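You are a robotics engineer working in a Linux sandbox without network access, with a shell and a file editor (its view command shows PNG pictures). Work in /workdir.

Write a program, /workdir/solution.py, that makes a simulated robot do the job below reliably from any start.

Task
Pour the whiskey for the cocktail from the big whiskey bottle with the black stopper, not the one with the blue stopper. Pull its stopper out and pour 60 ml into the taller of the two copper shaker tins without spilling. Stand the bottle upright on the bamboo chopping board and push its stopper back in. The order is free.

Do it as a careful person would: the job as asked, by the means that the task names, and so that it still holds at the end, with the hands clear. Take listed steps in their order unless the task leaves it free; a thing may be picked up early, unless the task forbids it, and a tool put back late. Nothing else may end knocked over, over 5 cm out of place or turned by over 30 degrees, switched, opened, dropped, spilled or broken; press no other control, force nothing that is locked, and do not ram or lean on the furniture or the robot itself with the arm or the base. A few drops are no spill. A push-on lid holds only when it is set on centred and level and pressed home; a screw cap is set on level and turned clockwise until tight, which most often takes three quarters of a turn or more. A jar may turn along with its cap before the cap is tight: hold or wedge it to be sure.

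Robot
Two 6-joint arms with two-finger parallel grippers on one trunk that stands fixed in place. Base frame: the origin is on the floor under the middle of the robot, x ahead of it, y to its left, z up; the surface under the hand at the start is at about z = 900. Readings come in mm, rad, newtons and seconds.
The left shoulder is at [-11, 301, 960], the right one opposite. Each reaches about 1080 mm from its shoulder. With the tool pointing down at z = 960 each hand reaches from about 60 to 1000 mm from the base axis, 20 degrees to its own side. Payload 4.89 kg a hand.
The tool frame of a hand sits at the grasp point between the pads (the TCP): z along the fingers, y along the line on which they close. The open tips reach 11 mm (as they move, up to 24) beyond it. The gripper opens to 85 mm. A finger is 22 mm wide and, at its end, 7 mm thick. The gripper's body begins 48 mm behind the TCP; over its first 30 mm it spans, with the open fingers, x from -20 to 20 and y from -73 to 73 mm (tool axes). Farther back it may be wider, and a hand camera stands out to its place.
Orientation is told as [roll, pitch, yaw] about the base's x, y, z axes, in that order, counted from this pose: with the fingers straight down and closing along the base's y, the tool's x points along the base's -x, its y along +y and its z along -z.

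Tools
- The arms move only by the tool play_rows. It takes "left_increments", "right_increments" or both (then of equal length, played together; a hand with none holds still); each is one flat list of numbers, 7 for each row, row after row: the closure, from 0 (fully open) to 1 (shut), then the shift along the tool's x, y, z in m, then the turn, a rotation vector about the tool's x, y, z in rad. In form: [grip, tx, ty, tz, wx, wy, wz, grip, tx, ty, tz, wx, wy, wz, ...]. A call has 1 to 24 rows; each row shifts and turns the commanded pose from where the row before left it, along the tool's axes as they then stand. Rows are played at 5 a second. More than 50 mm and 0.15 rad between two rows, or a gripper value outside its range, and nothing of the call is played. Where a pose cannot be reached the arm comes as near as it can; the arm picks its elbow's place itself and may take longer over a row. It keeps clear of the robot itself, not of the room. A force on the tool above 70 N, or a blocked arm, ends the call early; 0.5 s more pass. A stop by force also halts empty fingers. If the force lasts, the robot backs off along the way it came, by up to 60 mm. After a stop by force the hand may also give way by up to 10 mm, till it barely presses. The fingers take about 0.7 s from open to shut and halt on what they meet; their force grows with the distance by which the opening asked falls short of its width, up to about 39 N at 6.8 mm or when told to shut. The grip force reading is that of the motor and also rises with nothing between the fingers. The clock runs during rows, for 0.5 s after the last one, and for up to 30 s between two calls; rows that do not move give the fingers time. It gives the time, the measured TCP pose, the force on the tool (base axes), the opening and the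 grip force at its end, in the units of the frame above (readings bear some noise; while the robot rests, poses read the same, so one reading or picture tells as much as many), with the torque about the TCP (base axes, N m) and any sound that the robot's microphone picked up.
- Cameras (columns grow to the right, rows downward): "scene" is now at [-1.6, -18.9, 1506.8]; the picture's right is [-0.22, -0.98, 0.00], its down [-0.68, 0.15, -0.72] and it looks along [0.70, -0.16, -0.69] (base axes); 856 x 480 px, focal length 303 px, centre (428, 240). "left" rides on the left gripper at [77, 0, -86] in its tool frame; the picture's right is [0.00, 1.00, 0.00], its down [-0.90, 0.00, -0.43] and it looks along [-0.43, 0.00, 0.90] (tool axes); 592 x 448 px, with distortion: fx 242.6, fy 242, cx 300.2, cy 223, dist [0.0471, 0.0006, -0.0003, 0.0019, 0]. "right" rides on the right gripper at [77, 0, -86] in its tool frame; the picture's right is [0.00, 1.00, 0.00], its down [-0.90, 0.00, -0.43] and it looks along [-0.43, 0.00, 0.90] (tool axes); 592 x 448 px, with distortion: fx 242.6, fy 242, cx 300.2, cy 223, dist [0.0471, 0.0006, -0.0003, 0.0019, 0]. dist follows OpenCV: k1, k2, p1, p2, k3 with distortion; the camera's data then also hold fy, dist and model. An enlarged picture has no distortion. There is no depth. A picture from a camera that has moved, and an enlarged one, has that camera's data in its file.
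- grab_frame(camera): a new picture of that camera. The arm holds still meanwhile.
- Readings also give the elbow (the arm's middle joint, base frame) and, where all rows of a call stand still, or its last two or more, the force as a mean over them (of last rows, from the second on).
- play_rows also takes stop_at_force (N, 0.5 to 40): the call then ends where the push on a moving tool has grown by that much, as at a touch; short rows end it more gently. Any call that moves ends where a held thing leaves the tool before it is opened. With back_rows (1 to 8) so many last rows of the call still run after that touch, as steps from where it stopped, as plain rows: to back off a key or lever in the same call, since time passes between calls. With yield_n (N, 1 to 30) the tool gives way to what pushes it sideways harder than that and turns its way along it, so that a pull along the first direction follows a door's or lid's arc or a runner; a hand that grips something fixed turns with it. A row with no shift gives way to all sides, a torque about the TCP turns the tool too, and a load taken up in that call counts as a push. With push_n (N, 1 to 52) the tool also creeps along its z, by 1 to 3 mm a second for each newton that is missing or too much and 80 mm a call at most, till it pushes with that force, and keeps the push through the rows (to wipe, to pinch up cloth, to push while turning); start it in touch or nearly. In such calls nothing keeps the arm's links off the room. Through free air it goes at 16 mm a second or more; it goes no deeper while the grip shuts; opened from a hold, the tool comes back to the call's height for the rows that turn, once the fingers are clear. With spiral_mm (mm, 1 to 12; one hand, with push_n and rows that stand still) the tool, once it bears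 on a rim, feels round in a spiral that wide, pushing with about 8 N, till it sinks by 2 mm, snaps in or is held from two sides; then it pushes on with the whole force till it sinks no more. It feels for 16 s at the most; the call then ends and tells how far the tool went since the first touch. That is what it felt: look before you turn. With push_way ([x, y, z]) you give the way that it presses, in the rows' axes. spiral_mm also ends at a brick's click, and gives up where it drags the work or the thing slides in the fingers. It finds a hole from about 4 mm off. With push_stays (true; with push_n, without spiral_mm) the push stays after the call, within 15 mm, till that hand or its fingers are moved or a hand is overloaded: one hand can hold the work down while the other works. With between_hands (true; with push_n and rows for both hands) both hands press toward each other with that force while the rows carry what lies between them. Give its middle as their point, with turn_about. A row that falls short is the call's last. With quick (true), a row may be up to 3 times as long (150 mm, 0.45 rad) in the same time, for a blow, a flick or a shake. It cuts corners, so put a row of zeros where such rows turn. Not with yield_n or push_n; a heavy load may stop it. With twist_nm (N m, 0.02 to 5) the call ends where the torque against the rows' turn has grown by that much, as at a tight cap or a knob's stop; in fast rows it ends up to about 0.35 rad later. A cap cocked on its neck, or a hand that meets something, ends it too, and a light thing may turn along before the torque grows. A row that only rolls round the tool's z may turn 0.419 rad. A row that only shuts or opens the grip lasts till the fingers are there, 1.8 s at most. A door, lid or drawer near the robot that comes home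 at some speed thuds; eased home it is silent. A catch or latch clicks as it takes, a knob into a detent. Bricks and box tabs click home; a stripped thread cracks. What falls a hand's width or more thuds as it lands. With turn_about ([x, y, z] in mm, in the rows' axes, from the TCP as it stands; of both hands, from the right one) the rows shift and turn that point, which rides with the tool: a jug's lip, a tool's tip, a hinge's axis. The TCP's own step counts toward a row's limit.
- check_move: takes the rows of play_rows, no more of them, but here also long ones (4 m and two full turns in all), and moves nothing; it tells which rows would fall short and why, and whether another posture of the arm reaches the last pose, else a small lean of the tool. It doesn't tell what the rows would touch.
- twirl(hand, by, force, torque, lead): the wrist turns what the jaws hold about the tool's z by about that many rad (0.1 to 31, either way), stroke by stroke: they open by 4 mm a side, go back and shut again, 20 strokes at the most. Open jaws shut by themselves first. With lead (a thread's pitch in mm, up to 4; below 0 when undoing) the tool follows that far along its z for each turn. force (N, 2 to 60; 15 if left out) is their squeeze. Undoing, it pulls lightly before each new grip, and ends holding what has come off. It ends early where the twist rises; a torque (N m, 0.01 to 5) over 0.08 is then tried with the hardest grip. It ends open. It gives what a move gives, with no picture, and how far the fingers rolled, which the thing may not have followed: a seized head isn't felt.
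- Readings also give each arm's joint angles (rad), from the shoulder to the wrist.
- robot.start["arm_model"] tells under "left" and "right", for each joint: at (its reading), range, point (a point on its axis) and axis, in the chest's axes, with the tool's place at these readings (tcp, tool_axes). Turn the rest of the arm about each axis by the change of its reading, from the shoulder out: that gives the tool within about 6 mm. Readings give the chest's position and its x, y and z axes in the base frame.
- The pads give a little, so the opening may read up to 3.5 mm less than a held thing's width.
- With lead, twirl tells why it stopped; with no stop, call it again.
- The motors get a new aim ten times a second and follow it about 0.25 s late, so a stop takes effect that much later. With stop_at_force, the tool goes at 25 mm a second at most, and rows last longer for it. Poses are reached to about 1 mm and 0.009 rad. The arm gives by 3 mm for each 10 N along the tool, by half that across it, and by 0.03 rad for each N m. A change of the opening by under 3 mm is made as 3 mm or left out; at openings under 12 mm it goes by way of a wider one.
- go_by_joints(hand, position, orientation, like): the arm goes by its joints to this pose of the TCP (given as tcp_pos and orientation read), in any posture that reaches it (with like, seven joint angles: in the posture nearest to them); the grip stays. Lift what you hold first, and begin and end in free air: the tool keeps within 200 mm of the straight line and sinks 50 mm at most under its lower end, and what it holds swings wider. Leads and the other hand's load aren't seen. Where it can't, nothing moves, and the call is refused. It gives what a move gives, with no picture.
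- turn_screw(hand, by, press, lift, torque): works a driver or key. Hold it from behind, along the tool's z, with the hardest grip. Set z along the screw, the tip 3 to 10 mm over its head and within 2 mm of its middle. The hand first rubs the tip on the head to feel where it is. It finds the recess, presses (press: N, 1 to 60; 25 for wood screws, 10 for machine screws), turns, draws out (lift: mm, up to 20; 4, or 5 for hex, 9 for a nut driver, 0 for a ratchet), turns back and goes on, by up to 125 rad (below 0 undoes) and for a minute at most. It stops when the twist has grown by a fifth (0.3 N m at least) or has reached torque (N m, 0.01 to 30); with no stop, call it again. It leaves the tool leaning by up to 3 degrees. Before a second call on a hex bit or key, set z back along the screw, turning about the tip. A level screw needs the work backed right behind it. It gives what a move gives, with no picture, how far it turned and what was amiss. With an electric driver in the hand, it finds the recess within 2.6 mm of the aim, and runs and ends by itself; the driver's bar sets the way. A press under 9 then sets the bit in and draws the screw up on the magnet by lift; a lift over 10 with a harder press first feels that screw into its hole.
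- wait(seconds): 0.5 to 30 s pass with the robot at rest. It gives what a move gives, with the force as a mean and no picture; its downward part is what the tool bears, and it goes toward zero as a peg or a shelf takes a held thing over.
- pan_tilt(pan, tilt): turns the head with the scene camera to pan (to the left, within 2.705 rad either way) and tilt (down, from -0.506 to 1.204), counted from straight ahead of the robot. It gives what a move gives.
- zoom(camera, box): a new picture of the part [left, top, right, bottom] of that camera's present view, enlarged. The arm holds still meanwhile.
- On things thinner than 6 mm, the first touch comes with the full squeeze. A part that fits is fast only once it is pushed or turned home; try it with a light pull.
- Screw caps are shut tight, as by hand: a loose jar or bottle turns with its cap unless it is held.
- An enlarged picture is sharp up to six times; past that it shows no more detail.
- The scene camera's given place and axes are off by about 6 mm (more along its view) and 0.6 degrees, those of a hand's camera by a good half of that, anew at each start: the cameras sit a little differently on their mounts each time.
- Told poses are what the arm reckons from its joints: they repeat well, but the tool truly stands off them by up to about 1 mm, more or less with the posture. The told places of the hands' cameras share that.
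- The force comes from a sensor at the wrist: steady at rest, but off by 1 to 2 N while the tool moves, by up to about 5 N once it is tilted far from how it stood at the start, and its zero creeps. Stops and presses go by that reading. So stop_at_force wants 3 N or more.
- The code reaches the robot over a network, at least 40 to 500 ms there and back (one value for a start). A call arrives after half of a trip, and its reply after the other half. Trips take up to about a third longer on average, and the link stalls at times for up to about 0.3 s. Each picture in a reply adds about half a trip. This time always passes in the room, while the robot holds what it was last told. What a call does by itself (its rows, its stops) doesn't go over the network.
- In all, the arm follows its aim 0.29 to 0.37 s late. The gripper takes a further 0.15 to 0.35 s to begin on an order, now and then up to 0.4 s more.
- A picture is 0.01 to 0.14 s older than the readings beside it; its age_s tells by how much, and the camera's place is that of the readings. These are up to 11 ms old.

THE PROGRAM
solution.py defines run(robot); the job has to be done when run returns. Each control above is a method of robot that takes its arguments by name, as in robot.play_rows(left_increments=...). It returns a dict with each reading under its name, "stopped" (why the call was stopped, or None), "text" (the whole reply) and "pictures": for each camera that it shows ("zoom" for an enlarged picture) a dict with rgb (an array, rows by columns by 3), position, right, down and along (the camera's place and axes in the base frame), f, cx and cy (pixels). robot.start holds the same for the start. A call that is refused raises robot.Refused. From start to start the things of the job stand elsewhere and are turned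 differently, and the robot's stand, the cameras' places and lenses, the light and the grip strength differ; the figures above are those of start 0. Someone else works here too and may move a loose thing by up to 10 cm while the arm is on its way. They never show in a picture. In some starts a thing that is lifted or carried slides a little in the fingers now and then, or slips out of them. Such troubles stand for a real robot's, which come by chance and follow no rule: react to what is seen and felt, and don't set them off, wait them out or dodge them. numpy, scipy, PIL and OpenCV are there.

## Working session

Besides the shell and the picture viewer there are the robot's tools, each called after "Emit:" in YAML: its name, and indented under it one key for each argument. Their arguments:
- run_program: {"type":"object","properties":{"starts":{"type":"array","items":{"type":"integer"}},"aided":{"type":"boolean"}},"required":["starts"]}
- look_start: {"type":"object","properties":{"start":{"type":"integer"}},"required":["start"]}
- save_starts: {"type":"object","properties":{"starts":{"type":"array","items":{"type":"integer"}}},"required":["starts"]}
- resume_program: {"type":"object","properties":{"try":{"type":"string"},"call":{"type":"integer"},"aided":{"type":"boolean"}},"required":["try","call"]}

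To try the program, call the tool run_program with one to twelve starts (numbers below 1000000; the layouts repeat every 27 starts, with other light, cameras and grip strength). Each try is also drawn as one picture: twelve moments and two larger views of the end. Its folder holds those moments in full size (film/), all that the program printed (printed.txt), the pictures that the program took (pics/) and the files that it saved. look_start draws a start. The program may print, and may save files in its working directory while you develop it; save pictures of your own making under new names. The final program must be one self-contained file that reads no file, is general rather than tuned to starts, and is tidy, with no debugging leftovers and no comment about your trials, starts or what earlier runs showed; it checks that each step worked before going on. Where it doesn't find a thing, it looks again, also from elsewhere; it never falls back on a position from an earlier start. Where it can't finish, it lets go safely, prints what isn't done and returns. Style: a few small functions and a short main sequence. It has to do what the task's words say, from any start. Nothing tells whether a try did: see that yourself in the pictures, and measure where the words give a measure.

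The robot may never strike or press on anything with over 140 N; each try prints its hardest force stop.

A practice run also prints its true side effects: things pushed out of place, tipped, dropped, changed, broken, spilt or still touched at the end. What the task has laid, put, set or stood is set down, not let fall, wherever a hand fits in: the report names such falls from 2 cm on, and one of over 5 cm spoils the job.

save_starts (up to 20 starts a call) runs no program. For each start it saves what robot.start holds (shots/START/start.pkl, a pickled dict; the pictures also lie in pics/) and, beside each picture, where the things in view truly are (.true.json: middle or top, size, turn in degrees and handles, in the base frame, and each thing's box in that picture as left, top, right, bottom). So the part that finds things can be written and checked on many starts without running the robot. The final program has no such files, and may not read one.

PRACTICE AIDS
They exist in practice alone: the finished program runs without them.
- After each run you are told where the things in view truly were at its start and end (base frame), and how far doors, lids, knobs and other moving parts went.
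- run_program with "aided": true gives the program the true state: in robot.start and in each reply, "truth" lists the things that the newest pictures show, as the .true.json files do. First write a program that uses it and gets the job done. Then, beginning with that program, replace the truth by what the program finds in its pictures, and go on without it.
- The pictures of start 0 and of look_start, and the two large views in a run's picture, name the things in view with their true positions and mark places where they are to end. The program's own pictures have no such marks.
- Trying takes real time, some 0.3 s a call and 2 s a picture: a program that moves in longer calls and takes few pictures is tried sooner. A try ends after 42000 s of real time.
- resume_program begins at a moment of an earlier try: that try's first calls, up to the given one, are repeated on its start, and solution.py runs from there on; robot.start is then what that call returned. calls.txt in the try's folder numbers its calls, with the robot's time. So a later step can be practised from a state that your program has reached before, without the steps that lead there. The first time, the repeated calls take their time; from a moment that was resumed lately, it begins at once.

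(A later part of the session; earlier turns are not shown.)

View /tmp/zm.png

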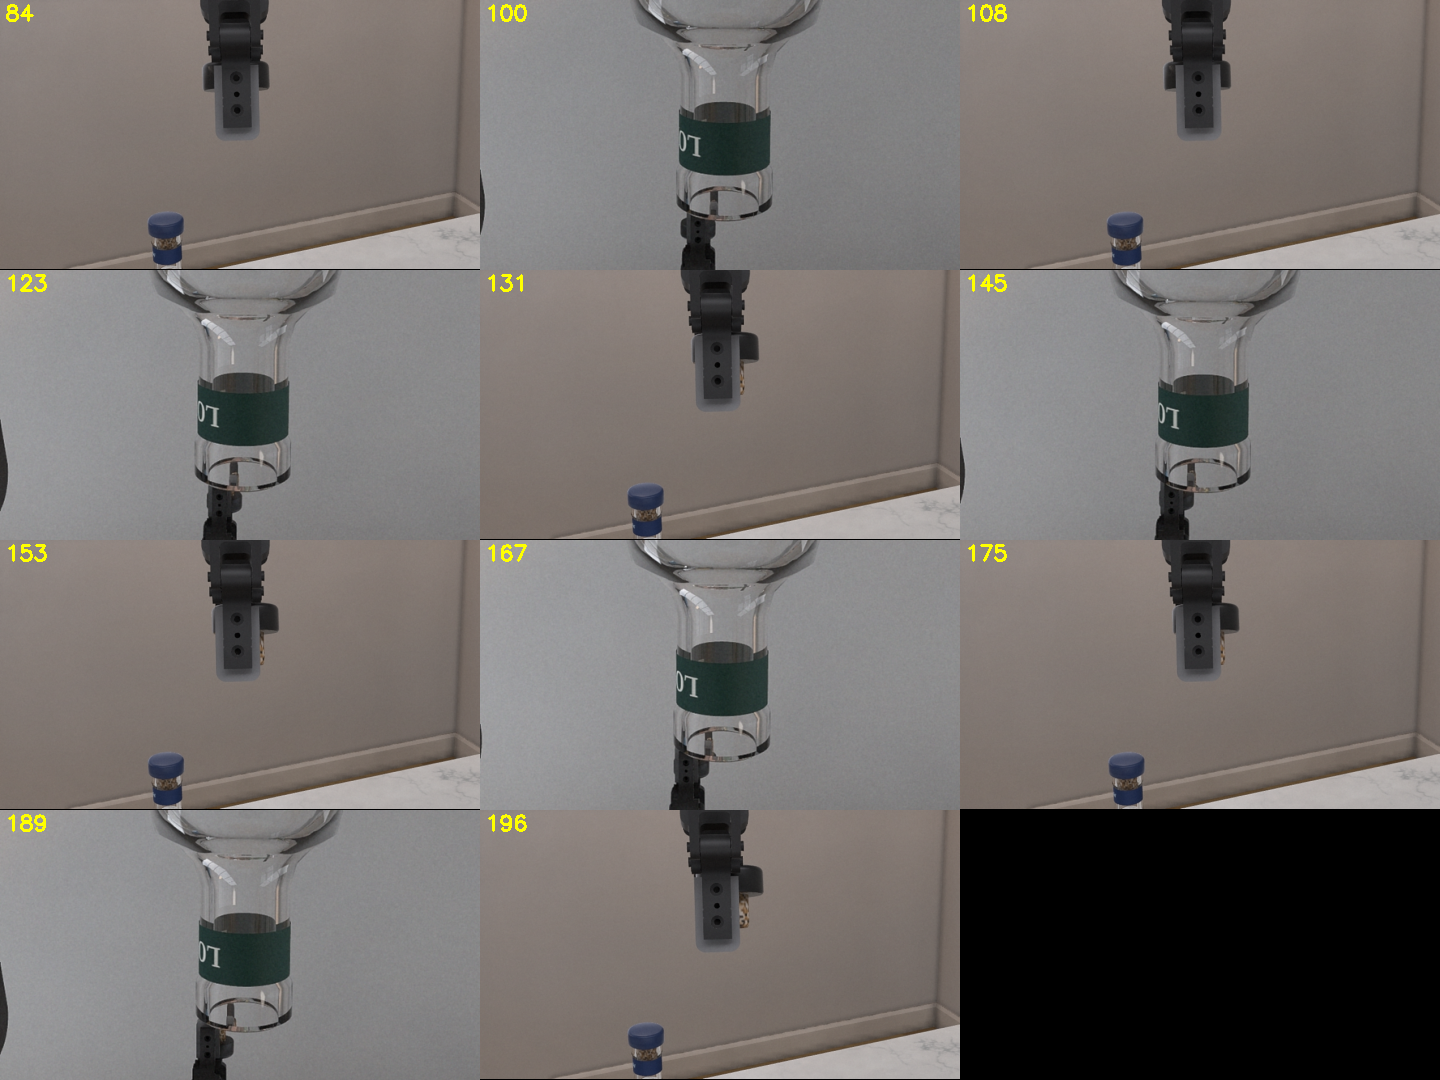

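```bash
cd /workdir; for d in runs/04[38]_*; do echo "$d"; awk '/^measure_cork/{p=1} p&&/right \[/{print}' $d/log.txt | sed -E "s/ +#[0-9]+ t=[0-9.]+ play_rows //; s/; the commanded pose is now the measured one//; s/'stopped': 'stopped in row [0-9]+//; s/\(right hand\): //" | grep -v "in right" | cut -c1-230; done 2>/dev/null | head -120
```

```text
runs/043_start125
{'stop_at_force': 5} right [496.9, 41.4, 1212.7] F [-0.8, 0.0, -0.3] gap 34.6 { touch'}
{'push_n': 9} right [496.7, 41.1, 1212.6] F [-0.4, 0.2, 10.3] gap 34.6 {}
{'push_n': 25, 'spiral_mm': 7} right [498.2, 40.4, 1195.4] F [-1.2, 1.2, 1.5] gap 34.6 { it sank and bears again, or is held from two sides', 'the right tool went since the first touch': [1.5, -0.8, -17.2], 'heard': 'snap'}
runs/043_start200
{'stop_at_force': 5} right [477.0, 58.5, 1212.4] F [-0.3, 0.6, 0.6] gap 34.3 { touch'}
{'push_n': 9} right [477.1, 58.5, 1212.3] F [0.3, 0.8, 11.1] gap 34.3 {}
{'push_n': 25, 'spiral_mm': 7} right [479.7, 53.8, 1196.9] F [-1.1, 0.5, 4.8] gap 34.3 { it sank and bears again, or is held from two sides', 'the right tool went since the first touch': [2.7, -4.5, -15.3]}
{'stop_at_force': 5} right [476.6, 60.7, 1216.8] F [0.2, 0.5, 2.1] gap 0.0 { touch'}
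{'push_n': 50} right [475.6, 60.5, 1215.2] F [-0.5, 2.8, 49.6] gap 0.0 {'heard': 'snap'}
runs/043_start205
{'stop_at_force': 5} right [486.0, 51.3, 1212.7] F [0.0, 0.2, 0.0] gap 34.3 { touch'}
{'push_n': 9} right [486.0, 51.3, 1212.8] F [0.0, 0.3, 10.1] gap 34.3 {}
{'push_n': 25, 'spiral_mm': 7} right [485.1, 52.4, 1195.6] F [-0.3, 0.8, 1.0] gap 34.3 { it sank and bears again, or is held from two sides', 'the right tool went since the first touch': [-0.9, 1.2, -17.6], 'heard': 'snap'}
runs/043_start207
{'stop_at_force': 5} right [445.7, 81.3, 1212.1] F [-0.5, 0.8, 1.0] gap 34.7 { touch'}
{'push_n': 9} right [446.3, 80.8, 1212.0] F [-0.4, 0.6, 9.4] gap 34.7 {}
{'push_n': 25, 'spiral_mm': 7} right [443.5, 82.5, 1194.7] F [0.8, 0.5, 0.4] gap 34.7 { it sank and bears again, or is held from two sides', 'the right tool went since the first touch': [-2.8, 1.5, -17.3], 'heard': 'snap'}
runs/043_start59
{'stop_at_force': 5} right [526.5, 68.3, 1209.5] F [0.9, -0.5, 0.5] gap 34.4 { touch'}
{'push_n': 9} right [527.3, 68.2, 1194.4] F [-0.9, -1.4, 9.9] gap 34.4 {}
{'stop_at_force': 5} right [525.9, 69.6, 1217.4] F [0.3, -1.0, 1.4] gap 0.0 { touch'}
{'push_n': 50} right [524.9, 69.0, 1215.7] F [0.4, 0.4, 48.1] gap 0.0 {'heard': 'snap'}
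runs/043_start70
{'stop_at_force': 5} right [489.8, 39.9, 1197.7] F [-1.5, 0.7, 0.2] gap 34.4 { touch'}
{'stop_at_force': 5} right [487.5, 41.9, 1217.0] F [-0.1, 0.4, 0.8] gap 0.0 { touch'}
{'push_n': 50} right [486.5, 41.7, 1215.5] F [-0.6, 1.4, 50.8] gap 0.0 {'heard': 'snap'}
runs/043_start76
{'stop_at_force': 5} right [483.6, 114.6, 1196.8] F [-0.9, 0.2, 1.4] gap 34.4 { touch'}
{'stop_at_force': 5} right [483.8, 113.8, 1217.2] F [-0.2, -0.2, 2.3] gap 0.0 { touch'}
{'push_n': 50} right [483.4, 114.0, 1215.7] F [0.2, 2.1, 49.2] gap 0.0 {'heard': 'snap'}
runs/043_start78
{'stop_at_force': 5} right [486.6, 111.4, 1197.7] F [0.6, 1.0, 0.6] gap 34.3 { touch'}
{'stop_at_force': 5} right [487.7, 108.5, 1217.2] F [1.1, -0.1, 0.3] gap 0.0 { touch'}
{'push_n': 50} right [487.3, 108.2, 1215.5] F [0.9, 2.1, 49.1] gap 0.0 {'heard': 'snap'}
runs/043_start83
{'stop_at_force': 5} right [477.4, -15.6, 1196.5] F [1.5, 1.1, 0.3] gap 34.5 { touch'}
{'stop_at_force': 5} right [476.6, -13.4, 1217.2] F [0.1, -0.2, 1.6] gap 0.0 { touch'}
{'push_n': 50} right [475.5, -13.1, 1215.3] F [-0.8, -0.9, 50.9] gap 0.0 {'heard': 'snap'}
runs/043_start91
{'stop_at_force': 5} right [476.3, 66.0, 1197.6] F [-0.1, 0.2, 1.1] gap 34.4 { touch'}
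{'stop_at_force': 5} right [478.6, 58.4, 1217.4] F [-0.3, 0.1, 0.7] gap 0.0 { touch'}
{'push_n': 50} right [478.0, 58.4, 1215.5] F [-0.2, 2.8, 51.9] gap 0.0 {'heard': 'snap'}
runs/043_start93
{'stop_at_force': 5} right [497.7, 3.5, 1211.9] F [0.9, -0.4, 1.3] gap 34.4 { touch'}
{'push_n': 9} right [497.6, 3.4, 1211.8] F [1.6, 0.3, 6.4] gap 34.4 {}
{'push_n': 25, 'spiral_mm': 7} right [496.7, 2.1, 1195.1] F [1.3, 1.0, 1.7] gap 34.4 { it sank and bears again, or is held from two sides', 'the right tool went since the first touch': [-1.0, -1.4, -16.7], 'heard': 'snap'}
runs/043_start96
{'stop_at_force': 5} right [482.8, 91.9, 1210.5] F [-1.0, -0.1, 0.8] gap 34.6 { touch'}
{'push_n': 9} right [482.5, 91.6, 1206.0] F [-0.9, -0.4, -0.1] gap 34.6 {}
{'push_n': 25, 'spiral_mm': 7} right [476.9, 89.4, 1195.9] F [5.8, 2.3, 7.5] gap 34.6 {'the right tool went since the first touch': [-5.0, -2.5, 0.5]}
{'stop_at_force': 5} right [481.2, 92.6, 1218.3] F [0.3, 0.1, 0.3] gap 0.0 { touch'}
{'push_n': 50} right [480.8, 92.7, 1216.5] F [0.6, 1.6, 50.4] gap 0.0 {'heard': 'snap'}
runs/048_start125
{'stop_at_force': 5} right [479.6, 64.7, 1210.9] F [0.0, 0.1, -0.3] gap 34.6 { touch'}
{'push_n': 9} right [479.6, 64.8, 1210.9] F [-1.1, 2.0, 9.8] gap 34.6 {}
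{'push_n': 25, 'spiral_mm': 7} right [482.6, 62.7, 1193.7] F [0.2, 1.0, 0.9] gap 34.6 { it sank and bears again, or is held from two sides', 'the right tool went since the first touch': [3.3, -2.2, -17.2], 'heard': 'snap'}
runs/048_start205
{'stop_at_force': 5} right [490.6, 39.4, 1213.0] F [0.3, 0.4, -0.3] gap 34.3 { touch'}
{'push_n': 9} right [490.3, 39.3, 1213.0] F [0.6, 0.8, 9.6] gap 34.3 {}
{'push_n': 25, 'spiral_mm': 7} right [486.6, 40.6, 1195.5] F [-1.0, 0.6, 1.2] gap 34.3 { it sank and bears again, or is held from two sides', 'the right tool went since the first touch': [-3.6, 1.3, -17.7], 'heard': 'snap'}
runs/048_start213
{'stop_at_force': 5} right [496.3, 116.3, 1212.2] F [-0.6, -0.8, 2.9] gap 34.8 { touch'}
{'push_n': 9} right [496.3, 116.2, 1212.1] F [-0.7, -0.3, 9.4] gap 34.8 {}
{'push_n': 25, 'spiral_mm': 7} right [494.8, 116.3, 1195.3] F [-0.7, -1.0, 2.4] gap 34.8 { it sank and bears again, or is held from two sides', 'the right tool went since the first touch': [-1.4, 0.1, -16.7], 'heard': 'snap'}
runs/048_start220
{'stop_at_force': 5} right [497.4, 54.5, 1197.7] F [-0.4, 1.2, 0.6] gap 34.8 { touch'}
{'stop_at_force': 5} right [497.2, 54.6, 1216.9] F [-0.1, -0.1, 1.6] gap 0.0 { touch'}
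{'push_n': 50} right [496.4, 54.6, 1215.4] F [1.1, 1.8, 49.3] gap 0.0 {'heard': 'snap'}
runs/048_start222
{'stop_at_force': 5} right [478.1, 47.4, 1212.3] F [-0.1, 0.1, -0.5] gap 34.6 { touch'}
{'push_n': 9} right [477.7, 47.1, 1212.2] F [-0.4, -0.4, 10.0] gap 34.6 {}
{'push_n': 25, 'spiral_mm': 7} right [478.9, 45.2, 1195.0] F [-0.4, 0.9, 0.3] gap 34.6 { it sank and bears again, or is held from two sides', 'the right tool went since the first touch': [1.2, -2.1, -17.5], 'heard': 'snap'}
runs/048_start59
{'stop_at_force': 5} right [537.1, 60.6, 1198.0] F [0.2, 0.4, 1.4] gap 34.4 { touch'}
{'stop_at_force': 5} right [534.8, 64.2, 1217.4] F [0.5, -0.5, 1.4] gap 0.0 { touch'}
{'push_n': 50} right [533.8, 63.9, 1215.7] F [-0.1, -0.8, 49.4] gap 0.0 {'heard': 'snap'}
runs/048_start70
{'stop_at_force': 5} right [495.4, 38.2, 1211.6] F [-0.3, 0.5, 0.1] gap 34.4 { touch'}
{'push_n': 9} right [495.1, 37.9, 1211.6] F [-1.1, 0.2, 10.7] gap 34.4 {}
{'push_n': 25, 'spiral_mm': 7} right [493.3, 38.4, 1194.8] F [-0.2, 1.7, 0.6] gap 34.4 { it sank and bears again, or is held from two sides', 'the right tool went since the first touch': [-1.9, 0.7, -16.8], 'heard': 'snap'}
runs/048_start76
{'stop_at_force': 5} right [481.3, 111.0, 1212.4] F [-0.9, -0.1, 0.6] gap 34.4 { touch'}
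{'push_n': 9} right [481.4, 111.0, 1212.3] F [0.1, 1.9, 8.9] gap 34.4 {}
{'push_n': 25, 'spiral_mm': 7} right [483.5, 113.1, 1195.4] F [-2.0, 1.7, 2.4] gap 34.4 { it sank and bears again, or is held from two sides', 'the right tool went since the first touch': [2.0, 2.2, -17.3], 'heard': 'snap'}
runs/048_start83
{'stop_at_force': 5} right [475.9, -8.0, 1212.0] F [0.1, -0.4, 0.4] gap 34.5 { touch'}
{'push_n': 9} right [475.5, -8.0, 1211.8] F [-0.1, -0.7, 10.4] gap 34.5 {}
{'push_n': 25, 'spiral_mm': 7} right [475.5, -7.5, 1195.2] F [0.3, -0.2, 0.2] gap 34.5 { it sank and bears again, or is held from two sides', 'the right tool went since the first touch': [-0.2, 0.6, -16.4], 'heard': 'snap'}
runs/048_start91
{'stop_at_force': 5} right [482.4, 60.7, 1213.2] F [0.4, 0.3, 0.3] gap 34.8 { touch'}
{'push_n': 9} right [482.2, 60.6, 1213.2] F [0.5, 0.1, 7.3] gap 34.8 {}
{'push_n': 25, 'spiral_mm': 7} right [482.4, 57.6, 1196.5] F [0.3, 1.5, 0.0] gap 34.8 { it sank and bears again, or is held from two sides', 'the right tool went since the first touch': [0.3, -3.0, -16.9], 'heard': 'snap'}
runs/048_start93
runs/048_start96
{'stop_at_force': 5} right [479.9, 91.7, 1198.0] F [0.8, 0.0, 0.9] gap 34.6 { touch'}
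{'stop_at_force': 5} right [478.1, 95.5, 1218.4] F [0.7, -0.5, 0.9] gap 0.0 { touch'}
{'push_n': 50} right [477.9, 95.2, 1216.6] F [2.4, 0.5, 48.7] gap 0.0 {'heard': 'snap'}
```

```bash
cd /workdir && ls && cat build.sh && wc -l src/*.py && diff -r src src_v3
```

```text
__pycache__
build.sh
calib1.py
calib2.py
clr.py
dev.py
e1.py
e2.py
e3.py
e4.py
e5.py
extra.py
final.py
final_v1.py
final_v2.py
kin.py
lib0.py
lib1.py
log.txt
m.png
mont.py
offline.py
pics
pol.py
ready.py
resume_head.py
runs
sc.py
sens.py
shots
solution.py
src
src_v1
src_v2
src_v3
start0
t1.py
t10.py
t11.py
t12.py
t13.py
t14.py
t15.py
t16.py
t17.py
t2.py
t3.py
t4.py
t5.py
t6.py
t7.py
t8.py
t9.py
tinml.py
tips.py
tmp
x_probe.py
zm.py
#!/bin/bash
# build.sh dry|wet|final [extra]
cd /workdir
cat src/a_base.py src/b_vision.py src/c_steps.py > solution.py
if [ $1 != final ]; then cat src/z_debug.py >> solution.py; [ $1 = dry ] && echo "DRY=True" >> solution.py || echo "DRY=False" >> solution.py; fi
[ -n "$2" ] && cat $2 >> solution.py
python3 -m py_compile solution.py
  154 src/a_base.py
  301 src/b_vision.py
  600 src/c_steps.py
  100 src/z_debug.py
 1155 total
diff -r src/a_base.py src_v3/a_base.py
28c28
< CORK_REACH, HIDDEN_REACH = 35.0, -5.0   # of the cork's tip beyond the grasp point: as gripped, and behind the finger
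---
> CORK_REACH = 35.0                       # of the cork's tip beyond the grasp point
diff -r src/b_vision.py src_v3/b_vision.py
232c232
<     """The pose of the cork's tip in a hand that is seen along its closing line, before the wall; or None."""
---
>     """The pose of the cork's tip in a hand that is seen along its closing line, before the wall."""
247c247
<         return None
---
>         raise Trouble("the stopper is not to be seen between the fingers")
diff -r src/c_steps.py src_v3/c_steps.py
318,327c318,324
<     for place in np.array([[430.0, -200.0, 1410.0], [400.0, -130.0, 1450.0]]):
<         x, y, z = place - scene.cameras.turn_head(place)["position"]
<         sight = pose(place, np.degrees(np.arctan2(y, x)), np.degrees(np.arctan2(-z, np.hypot(x, y))))
<         scene.right.move(sight @ pose([0, 0, 0], -90, 90))
<         if not scene.right.holds(STOPPER_GAP):
<             raise Trouble("the stopper slipped out of the fingers")
<         cork = find_cork(scene.cameras.zoom("scene", place - UP * 17, 140), scene.right.at)
<         if cork is not None:
<             return cork
<     return pose([HIDDEN_REACH, 0, 0], 0, -90)   # held but not to be seen, so it has ridden up behind the finger
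---
>     place = np.array([430.0, -200.0, 1410.0])
>     x, y, z = place - scene.cameras.turn_head(place)["position"]
>     sight = pose(place, np.degrees(np.arctan2(y, x)), np.degrees(np.arctan2(-z, np.hypot(x, y))))
>     scene.right.move(sight @ pose([0, 0, 0], -90, 90))
>     if not scene.right.holds(STOPPER_GAP):
>         raise Trouble("the stopper slipped out of the fingers")
>     return find_cork(scene.cameras.zoom("scene", place - UP * 17, 140), scene.right.at)
337,340c334,335
<     cork = measure_cork(scene)
<     touch = pose(scene.foot + UP * MOUTH_Z, scene.azimuth) @ np.linalg.inv(cork)
<     clear = raised(touch, CORK_REACH - cork[0, 3] + 20)
<     right.move(raised(clear, 25), clear)
---
>     touch = pose(scene.foot + UP * MOUTH_Z, scene.azimuth) @ np.linalg.inv(measure_cork(scene))
>     right.move(raised(touch, 45), raised(touch, 20))
569c564
<     if not right.feel(raised(low, -65), 4):
---
>     if not right.feel(raised(low, -50), 4):
```

```bash
cd /workdir && cat src/a_base.py && cat src/c_steps.py | head -330
```

```text
"""Pour 60 ml from the black-stoppered whiskey bottle into the tall shaker tin.

The left hand carries the bottle by its neck to the chopping board, takes it there by
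its body and pours. The right hand draws the stopper, keeps it and pushes it back.
The amount is read from the level in the bottle, held up before the head camera.

Lengths are in mm and angles in degrees. A pose is a 4 x 4 matrix. A hand's pose has x
along the fingers and y along their closing line; the bottle's pose has its origin in
the middle of the foot, z up its axis and x along its wide side, away from the hand.
"""
from contextlib import suppress
from itertools import product

import cv2
import numpy as np
from scipy.spatial.transform import Rotation

WANTED_ML = 60.0
COUNTER_Z, BOARD_Z = 900.0, 918.0
TIN_HEIGHT, TIN_RADIUS = 176.0, 45.5

# The bottle; heights are above its foot.
HALF_WIDTH, HALF_DEPTH, CORNER = 51.9, 29.0, 14.4
BAND_Z, BAND_WIDTH = 236.5, 28.5        # the green band round the neck
MOUTH_Z, STOPPER_TOP = 258.0, 274.0
STOPPER_OUTLINE = np.array([[9.5, 0], [9.5, -17.5], [17.5, -17.5], [17.5, -32.5],
                            [-17.5, -32.5], [-17.5, -17.5], [-9.5, -17.5], [-9.5, 0]])
CORK_REACH, HIDDEN_REACH = 35.0, -5.0   # of the cork's tip beyond the grasp point: as gripped, and behind the finger
NECK_GAP, BODY_GAP, STOPPER_GAP = 29.0, 57.0, 35.0
ML_PER_MM = 4.8

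UP = np.array([0.0, 0.0, 1.0])
HOUSING_CORNER = np.array([-108.0, 0.0, -101.0, 1.0])    # of a hand's camera, seen from the side
FINGER_OUTLINE = np.array([[0, 0], [7, 0], [24, 20], [0, 20]])    # of a tip, as its hand's camera sees it
TOOL_AXES = np.array([[0.0, 0.0, 1.0], [0.0, 1.0, 0.0], [-1.0, 0.0, 0.0]])


class Trouble(Exception):
    """A step did not work."""


# ---------------------------------------------------------------- poses and hands

def heading(azimuth):
    return np.array([np.cos(np.radians(azimuth)), np.sin(np.radians(azimuth)), 0.0])


def pose(place, azimuth=0.0, pitch=0.0):
    """The pose at place, turned left by azimuth and then tipped forward by pitch."""
    out = np.eye(4)
    out[:3, :3] = Rotation.from_euler("ZY", [azimuth, pitch], degrees=True).as_matrix()
    out[:3, 3] = place
    return out


def raised(at, height):
    return pose(UP * height) @ at


def drawn_back(at, distance):
    return at @ pose([-distance, 0, 0])


def turn_between(a, b):
    return Rotation.from_matrix(a[:3, :3].T @ b[:3, :3]).as_rotvec()


def eased(poses, speed):
    """Poses for single rows along the given ones, starting and ending gently."""
    legs = list(zip(poses, poses[1:]))
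    lengths = [max(np.linalg.norm(b[:3, 3] - a[:3, 3]), 300 * np.linalg.norm(turn_between(a, b)), 0.01)
               for a, b in legs]
    count = int(np.ceil(sum(lengths) / speed)) + 2
    steps = np.minimum(np.minimum(np.arange(count), np.arange(count)[::-1]) + 1, 3)
    out = []
    for t in np.interp(np.cumsum(steps) / steps.sum() * sum(lengths),
                       np.cumsum([0] + lengths), np.arange(len(poses))):
        leg = min(int(t), len(legs) - 1)
        (a, b), part = legs[leg], t - leg
        between = a + (b - a) * part
        between[:3, :3] = a[:3, :3] @ Rotation.from_rotvec(turn_between(a, b) * part).as_matrix()
        out.append(between)
    return out


class Hand:
    """One arm: `at` is where it is, `aim` where it was last sent."""

    def __init__(self, robot, side):
        self.robot, self.side, self.aim, self.closure, self.heard = robot, side, None, 0.0, ""
        self.read(robot.start)

    def read(self, reply):
        self.at = pose(reply[self.side + "_tcp_pos"])
        turn = Rotation.from_euler("xyz", reply[self.side + "_orientation"]).as_matrix()
        self.at[:3, :3] = turn @ pose([0, 0, 0], 0, 90)[:3, :3]
        self.gap = reply[self.side + "_finger_gap"]
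        self.heard += reply.get("heard") or ""
        self.force = np.array(reply.get(self.side + "_mean force", reply[self.side + "_force"]))
        if (self.aim is None or reply["stopped"] or np.abs(self.at - self.aim)[:3, 3].max() > 2.5
                or np.linalg.norm(turn_between(self.at, self.aim)) > 0.025):
            self.aim = self.at.copy()
        return reply

    def rows(self, poses):
        numbers = []
        for a, b in zip([self.aim] + poses, poses):
            shift = a[:3, :3].T @ (b[:3, 3] - a[:3, 3]) / 1000
            numbers += [self.closure, *(shift @ TOOL_AXES), *(turn_between(a, b) @ TOOL_AXES)]
        return {self.side + "_increments": [float(n) for n in numbers]}

    def play(self, poses, **feel):
        """One row for each pose. Returns why the hand stopped early, or None."""
        for first in range(0, len(poses), 24):
            part = poses[first:first + 24]
            reply = self.robot.play_rows(**self.rows(part), **feel)
            self.aim = part[-1]
            if self.read(reply)["stopped"]:
                return reply["stopped"]
        return None

    def go(self, *poses, speed=25.0):
        """Go as near to the last pose as the arm gets."""
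        return self.play(eased([self.aim, *poses], speed))

    def move(self, *poses, speed=32.0):
        """Go through free air; speed is in mm a row."""
        stopped = self.go(*poses, speed=speed)
        if stopped or np.linalg.norm(self.at[:3, 3] - poses[-1][:3, 3]) > 8:
            raise Trouble(f"the {self.side} hand did not get through ({stopped or 'out of reach'})")

    def feel(self, goal, force, speed=2.5):
        """Go toward goal until something is touched; tells whether it was."""
        start = self.aim
        stopped = self.play(eased([start, goal], speed), stop_at_force=force)
        if stopped and "arm was blocked" in stopped:
            self.go(start, speed=8)
            raise Trouble(f"the {self.side} arm met something")
        return stopped is not None

    def reaches(self, *poses):
        return "every row is in reach" in self.robot.check_move(**self.rows(list(poses)))["text"]

    def jaws(self, opening):
        self.closure = max(1 - opening / 85, 0)
        self.play([self.aim] * 2)

    def holds(self, width):
        return self.closure == 1 and abs(self.gap - width) < 3.5

    def rest(self, seconds=0.5):
        self.read(self.robot.wait(seconds=seconds))


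# ---------------------------------------------------------------- moving the bottle

SIDE_PITCH = 20.0                           # any flatter, and the wrist comes down toward the counter
SIDE_GRIP = pose([-21, 0, 105], 0, SIDE_PITCH)      # the left hand on the bottle's body
ASIDE = pose([400, 330, 1330], 0, 90)       # the left hand out of the way
PARKED = pose([470, -470, 1380], 0, 90)     # the right hand out of the way
SHOW_AT = np.array([440.0, 0.0, 1440.0])    # the bottle's foot before the head camera
RIGHT_SHOULDER, RIGHT_REACH = np.array([-11.0, -301.0]), 660.0      # seen from above, for the hand over a stopper


class Scene:
    """The robot, and what is known of the things."""

    def __init__(self, robot):
        self.robot = robot
        self.left, self.right = Hand(robot, "left"), Hand(robot, "right")
        self.cameras = Cameras(robot)
        self.eye_error = np.zeros(3)    # of the left hand's camera, in the hand's axes
        self.neighbours = []    # feet of the other bottles
        self.foot = None        # where the bottle stands, or last stood
        self.azimuth = None     # from which the left hand takes it there
        self.shunned = []       # azimuths from which that has failed
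        self.ready = False      # it stands on the board with its wide side along that azimuth
        self.hold = None        # its pose in the left hand
        self.open = False       # its stopper is out
        self.tin = None         # the middle of the tall tin's rim
        self.scale = None       # true lengths on the held bottle over those that the head camera sees
        self.full = None        # the level's depth below the band before the first portion
        self.late = 0.0         # how much farther than reckoned the bottle has to be tipped
        self.beyond = None      # the tip whose yield has not been read yet
        self.poured = 0.0


def off_line(points, start, way, length):
    """How far the points lie, seen from above, from the line that runs from start along way."""
    offset = (np.asarray(points) - start)[..., :2]
    along = np.clip(offset @ way[:2], 0, length)
    return np.linalg.norm(offset - along[..., None] * way[:2], axis=-1)


def check_eye(scene):
    """Take the left hand aside and find where its camera truly sits."""
    left = scene.left
    left.go(raised(left.aim, max(ASIDE[2, 3] - left.aim[2, 3], 0)), ASIDE, speed=32)
    for azimuth in (0, 25, -25):
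        left.move(pose(ASIDE[:3, 3], azimuth, 90))
        error = find_eye_error(scene.cameras.look("left"), left.at)
        if error is not None and np.linalg.norm(error) < 20:
            scene.eye_error = error
            return


def survey(scene):
    """Find the three bottles with the head camera, else with the left hand's."""
    cameras = scene.cameras
    for y in (-100, 150, -350, None):
        if y is None:
            scene.left.move(pose([480, 150, 1400], -35, 60))
            picture = cameras.look("left")
        else:
            target = np.array([700, y, 1090])
            cameras.turn_head(target)
            picture = cameras.zoom("scene", target, 560)
        scene.foot = find_bottle(picture, OPEN_RYE if scene.open else RYE)
        others = [find_bottle(picture, parts) for parts in (WHEAT, BITTERS)]
        scene.neighbours = [foot for foot in others if foot is not None]
        if scene.foot is not None:
            return
    raise Trouble("the bottle with the black stopper is not to be seen")


def sight_bottle(scene):
    """Look at the neck with the left hand's camera. Returns how far the bottle stands off."""
    picture = scene.cameras.look("left")
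    near, eye = scene.foot + UP * BAND_Z, picture["position"]
    for reach in (170, 50):
        if reach == 50:
            picture = scene.cameras.zoom("left", near + UP * 12, 120)
        band = find_band(picture, near, reach, stoppered=not scene.open)
        if band is None:
            raise Trouble("the bottle's neck is not to be seen")
        near = eye + (band[0] - eye) * BAND_WIDTH / band[1]
    front = 1 - BAND_WIDTH / 2 / np.linalg.norm((near - eye)[:2])
    x, y, z = eye + (near - eye) * [1, 1, front] + scene.left.at[:3, :3] @ scene.eye_error - UP * BAND_Z
    before, scene.foot = scene.foot, np.array([x, y, min(COUNTER_Z, BOARD_Z, key=lambda top: abs(top - z))])
    return np.linalg.norm(scene.foot - before)


def neck_grip(foot, azimuth, pitch):
    return drawn_back(pose(foot + UP * 232, azimuth, pitch), 3)


def plan_neck_grip(scene):
    """The azimuth and pitch of a grip that keeps clear of the other bottles and, if any does, is in reach."""
    def cost(azimuth):
        room = off_line([*scene.neighbours, np.zeros(3)], scene.foot, -heading(azimuth), 250).min()
        return abs(azimuth + 45) - 3 * min(room, 115) + 40 * scene.shunned.count(azimuth)

    azimuths = sorted(range(-85, -4, 10), key=cost)[:6]
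    for spare, azimuth, pitch in product((16, 0), azimuths, (30, 22, 15)):
        grip = neck_grip(scene.foot + heading(azimuth) * spare, azimuth, pitch)
        if scene.left.reaches(drawn_back(grip, 170 + 2 * spare), grip, raised(grip, 40)):
            return azimuth, pitch
    return azimuths[0], 15


def close_in(scene):
    """Go toward the neck, looking twice on the way. Returns the grip's pose."""
    for _ in range(5):
        scene.azimuth, pitch = plan_neck_grip(scene)
        for distance in (170, 60):
            scene.left.move(drawn_back(neck_grip(scene.foot, scene.azimuth, pitch), distance))
            if sight_bottle(scene) > 13:
                break
        else:
            return neck_grip(scene.foot, scene.azimuth, pitch)
    raise Trouble("the bottle does not stay in its place")


def lift_by_neck(scene):
    left = scene.left
    left.jaws(70)
    grip = close_in(scene)
    left.move(drawn_back(grip, 45))
    if left.feel(grip, 6, speed=5):
        raise Trouble("the hand met something on its way to the neck")
    left.jaws(0)
    if not left.holds(NECK_GAP):
        raise Trouble("the fingers missed the neck")
    bottle = pose(scene.foot, scene.azimuth)
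    scene.hold = np.linalg.inv(grip) @ bottle
    carry(scene, raised(bottle, 25), speed=8)
    height = next((h for h in (310, 200, 120, 70) if left.reaches(raised(grip, h + 10))), 25)
    carry(scene, raised(bottle, height), drawn_back(raised(bottle, 310), 160 * (height < 310)))
    if only_stopper_in(left):
        raise Trouble("the bottle has slipped away under its stopper")


def only_stopper_in(hand):
    """Tells whether a raised hand has lost the bottle's weight and kept the stopper."""
    return "pop" in hand.heard and hand.gap < STOPPER_GAP + 3 and hand.force[2] > -3.5


def carry(scene, *places, speed=26.0):
    """Move the held bottle through these poses of its own."""
    gap = scene.left.gap
    scene.left.move(*(place @ np.linalg.inv(scene.hold) for place in places), speed=speed)
    if not scene.left.holds(gap):
        raise Trouble("the bottle slipped out")


def measure_turn(scene):
    """The angle from the hand's azimuth to the bottle's wide side, from three outlines."""
    foot, turns, scales = SHOW_AT - UP * 125, np.arange(-90.0, 90.0), np.linspace(0.94, 1.06, 25)[:, None]
    misfit = (40 * (scales - 1)) ** 2
    scene.cameras.turn_head(SHOW_AT)
    for azimuth in (-20, -62, -104):
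        carry(scene, pose(foot, azimuth))
        picture = scene.cameras.zoom("scene", foot + UP * 120, 330)
        width = np.ptp(find_outline(picture, foot, (60, 130)))
        misfit = misfit + (scales * outline_width(azimuth + turns - 90, foot[0] - picture["position"][0]) - width) ** 2
    if misfit.min() > 40:
        raise Trouble("the bottle's outline does not fit its shape")
    return turns[misfit.min(0).argmin()]


def look_at_board(scene):
    for y in (100, 300, -100):
        board = find_board(scene.cameras.turn_head([550, y, BOARD_Z]))
        if board is not None and len(board[0]):
            return board
    raise Trouble("no free place is to be seen on the chopping board")


def choose_place(scene, turn):
    """A free place on the board, the azimuth for the grip on the body there, and that of the neck grip."""
    places, room, clutter = look_at_board(scene)
    stretch = np.maximum(np.linalg.norm(places[:, :2] - RIGHT_SHOULDER, axis=1) - RIGHT_REACH, 0)
    options = []
    for azimuth in range(-95, -14, 5):
        neck_azimuth = (azimuth - turn + 145) % 180 - 145
        lanes = [off_line([*clutter, np.zeros(3)], place, -heading(azimuth), 300).min() for place in places]
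        strain = 0.1 * abs(azimuth + 60) + max(abs(neck_azimuth + 55) - 45, 0)
        worth = np.minimum(room, 80) + np.minimum(lanes, 55) - 0.05 * places[:, 1] - strain - 2 * stretch
        for x in (490, 530, 570):
            best = (worth - 0.05 * np.abs(places[:, 0] - x)).argmax()
            options.append((0.05 * x - worth[best], azimuth, neck_azimuth, best))
    for _, azimuth, neck_azimuth, best in sorted(options):
        place = places[best]
        down = pose(place, neck_azimuth) @ np.linalg.inv(scene.hold)
        cramped = place + [-30, 10, 0]
        views = [body_view(cramped, a) for a in (neck_azimuth, azimuth)]
        if scene.left.reaches(down, *views, drawn_back(pose(cramped, azimuth), 80) @ SIDE_GRIP):
            return place, azimuth, neck_azimuth
    raise Trouble("no free place on the chopping board is in reach")


def let_go(scene):
    """Loosen the grip, sink by as much as the bottle has slid so that no finger hooks the stopper, and leave."""
    left = scene.left
    slid = (left.at @ scene.hold)[2, 3] - scene.foot[2]
    left.jaws(left.gap + 7)
    left.go(raised(left.aim, -np.clip(slid, 0, 12)), speed=5)
    left.jaws(85)
    scene.hold = None
    left.go(pose(-heading(scene.azimuth) * 80) @ left.aim)


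def turn_in_fingers(scene):
    """How far the bottle has tipped forward in the grip on its body."""
    return SIDE_PITCH - np.degrees(np.arcsin(scene.hold[2, 0]))


def set_down(scene, feel_from=110):
    """Lower the held bottle over scene.foot till it bears, and let it go."""
    tilt = max(turn_in_fingers(scene), 0) if scene.ready else 0     # the hand goes no flatter than it gripped
    left, place = scene.left, pose(scene.foot, scene.azimuth, tilt)
    height = min((left.at @ scene.hold)[2, 3] - scene.foot[2], 300)
    carry(scene, raised(place, height), raised(place, min(height, feel_from)), speed=22)
    left.rest()
    hanging = left.force[2]
    for goal, speed in ((min(height, 30), 5), (-20, 2), (-20, 2), (-20, 2)):
        if left.feel(raised(place, goal) @ np.linalg.inv(scene.hold), 5, speed):
            left.go(raised(left.aim, -2.5))
            left.rest()
            if left.force[2] > hanging + 4:
                return let_go(scene)
    raise Trouble("nothing was felt under the bottle")


def bring_to_board(scene):
    """Stand the bottle on the board with a narrow side toward the left hand."""
    check_eye(scene)
    survey(scene)
    lift_by_neck(scene)
    scene.foot, azimuth, scene.azimuth = choose_place(scene, measure_turn(scene))
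    set_down(scene)
    scene.azimuth, scene.ready = azimuth, True


def body_view(foot, azimuth):
    """Where the left hand looks from before it takes the body."""
    return pose(foot, azimuth) @ pose([-98, 0, 110]) @ SIDE_GRIP


def locate_bottle(scene):
    """Go round the bottle on the board to its narrow side and sight it from there."""
    now = np.degrees(np.arctan2(scene.left.aim[1, 0], scene.left.aim[0, 0]))
    scene.left.move(*(body_view(scene.foot, azimuth) for azimuth in np.linspace(now, scene.azimuth, 5)))
    if sight_bottle(scene) > 28:
        raise Trouble("the bottle has been moved")
    scene.foot[2] = BOARD_Z


def flat_hold(hand, bottle):
    """The bottle's pose in a hand whose pads lie flat on its body and so keep it in their middle plane."""
    hold = np.linalg.inv(hand.at) @ bottle
    return pose(hold[:3, 3] * [1, 0, 1], 0, np.degrees(np.arctan2(-hold[2, 0], hold[0, 0])))


def take_body(scene):
    """Grip the bottle across its thickness as it stands on the board."""
    left = scene.left
    if scene.hold is not None:
        return
    if not scene.ready:
        bring_to_board(scene)
    locate_bottle(scene)
    bottle = pose(scene.foot, scene.azimuth)
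    left.move(drawn_back(bottle, 80) @ SIDE_GRIP, drawn_back(bottle, 55) @ SIDE_GRIP)
    left.feel(bottle @ SIDE_GRIP, 5, speed=4)
    if np.linalg.norm((left.at - bottle @ SIDE_GRIP)[:3, 3]) > 6:
        raise Trouble("the hand met something on its way to the body")
    left.jaws(0)
    if not left.holds(BODY_GAP):
        raise Trouble("the fingers do not lie flat on the bottle")
    scene.hold = flat_hold(left, bottle)


# ---------------------------------------------------------------- the stopper

def draw_stopper(scene):
    take_body(scene)
    if scene.open:
        return
    right = scene.right
    grip = pose(scene.foot + UP * (STOPPER_TOP + 3), scene.azimuth, 90)
    right.move(raised(grip, 65), raised(grip, 35))
    if right.feel(grip, 6, speed=5):
        raise Trouble("the hand met something on its way to the stopper")
    right.jaws(0)
    if not right.holds(STOPPER_GAP):
        raise Trouble("the fingers missed the stopper")
    right.move(raised(grip, 45), speed=3)
    if not right.holds(STOPPER_GAP):
        raise Trouble("the stopper slipped out of the fingers")
    scene.open = True
    right.go(raised(grip, 65), PARKED, speed=32)


def take_over_stopper(scene):
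    """Take a stopper that rides on the left hand's fingers, its bottle gone, into the right hand."""
    left, right = scene.left, scene.right
    level = pose([460, -20, 1240], -60)
    grip = level @ pose([6, 0, 31], 0, 90)
    left.move(raised(left.aim, max(1240 - left.aim[2, 3], 0)), level, speed=18)
    right.move(raised(grip, 40), grip)
    right.jaws(0)
    left.jaws(85)
    scene.open, scene.hold, scene.ready, left.heard = True, None, False, ""
    right.move(raised(grip, 40), PARKED)
    if not right.holds(STOPPER_GAP):
        raise Trouble("the fingers missed the stopper")


def measure_cork(scene):
    """Show the stopper to the head camera. Returns the pose of the cork's tip in the right hand."""
    for place in np.array([[430.0, -200.0, 1410.0], [400.0, -130.0, 1450.0]]):
        x, y, z = place - scene.cameras.turn_head(place)["position"]
        sight = pose(place, np.degrees(np.arctan2(y, x)), np.degrees(np.arctan2(-z, np.hypot(x, y))))
        scene.right.move(sight @ pose([0, 0, 0], -90, 90))
        if not scene.right.holds(STOPPER_GAP):
            raise Trouble("the stopper slipped out of the fingers")
        cork = find_cork(scene.cameras.zoom("scene", place - UP * 17, 140), scene.right.at)
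        if cork is not None:
            return cork
    return pose([HIDDEN_REACH, 0, 0], 0, -90)   # held but not to be seen, so it has ridden up behind the finger


def snapped(hand):
```

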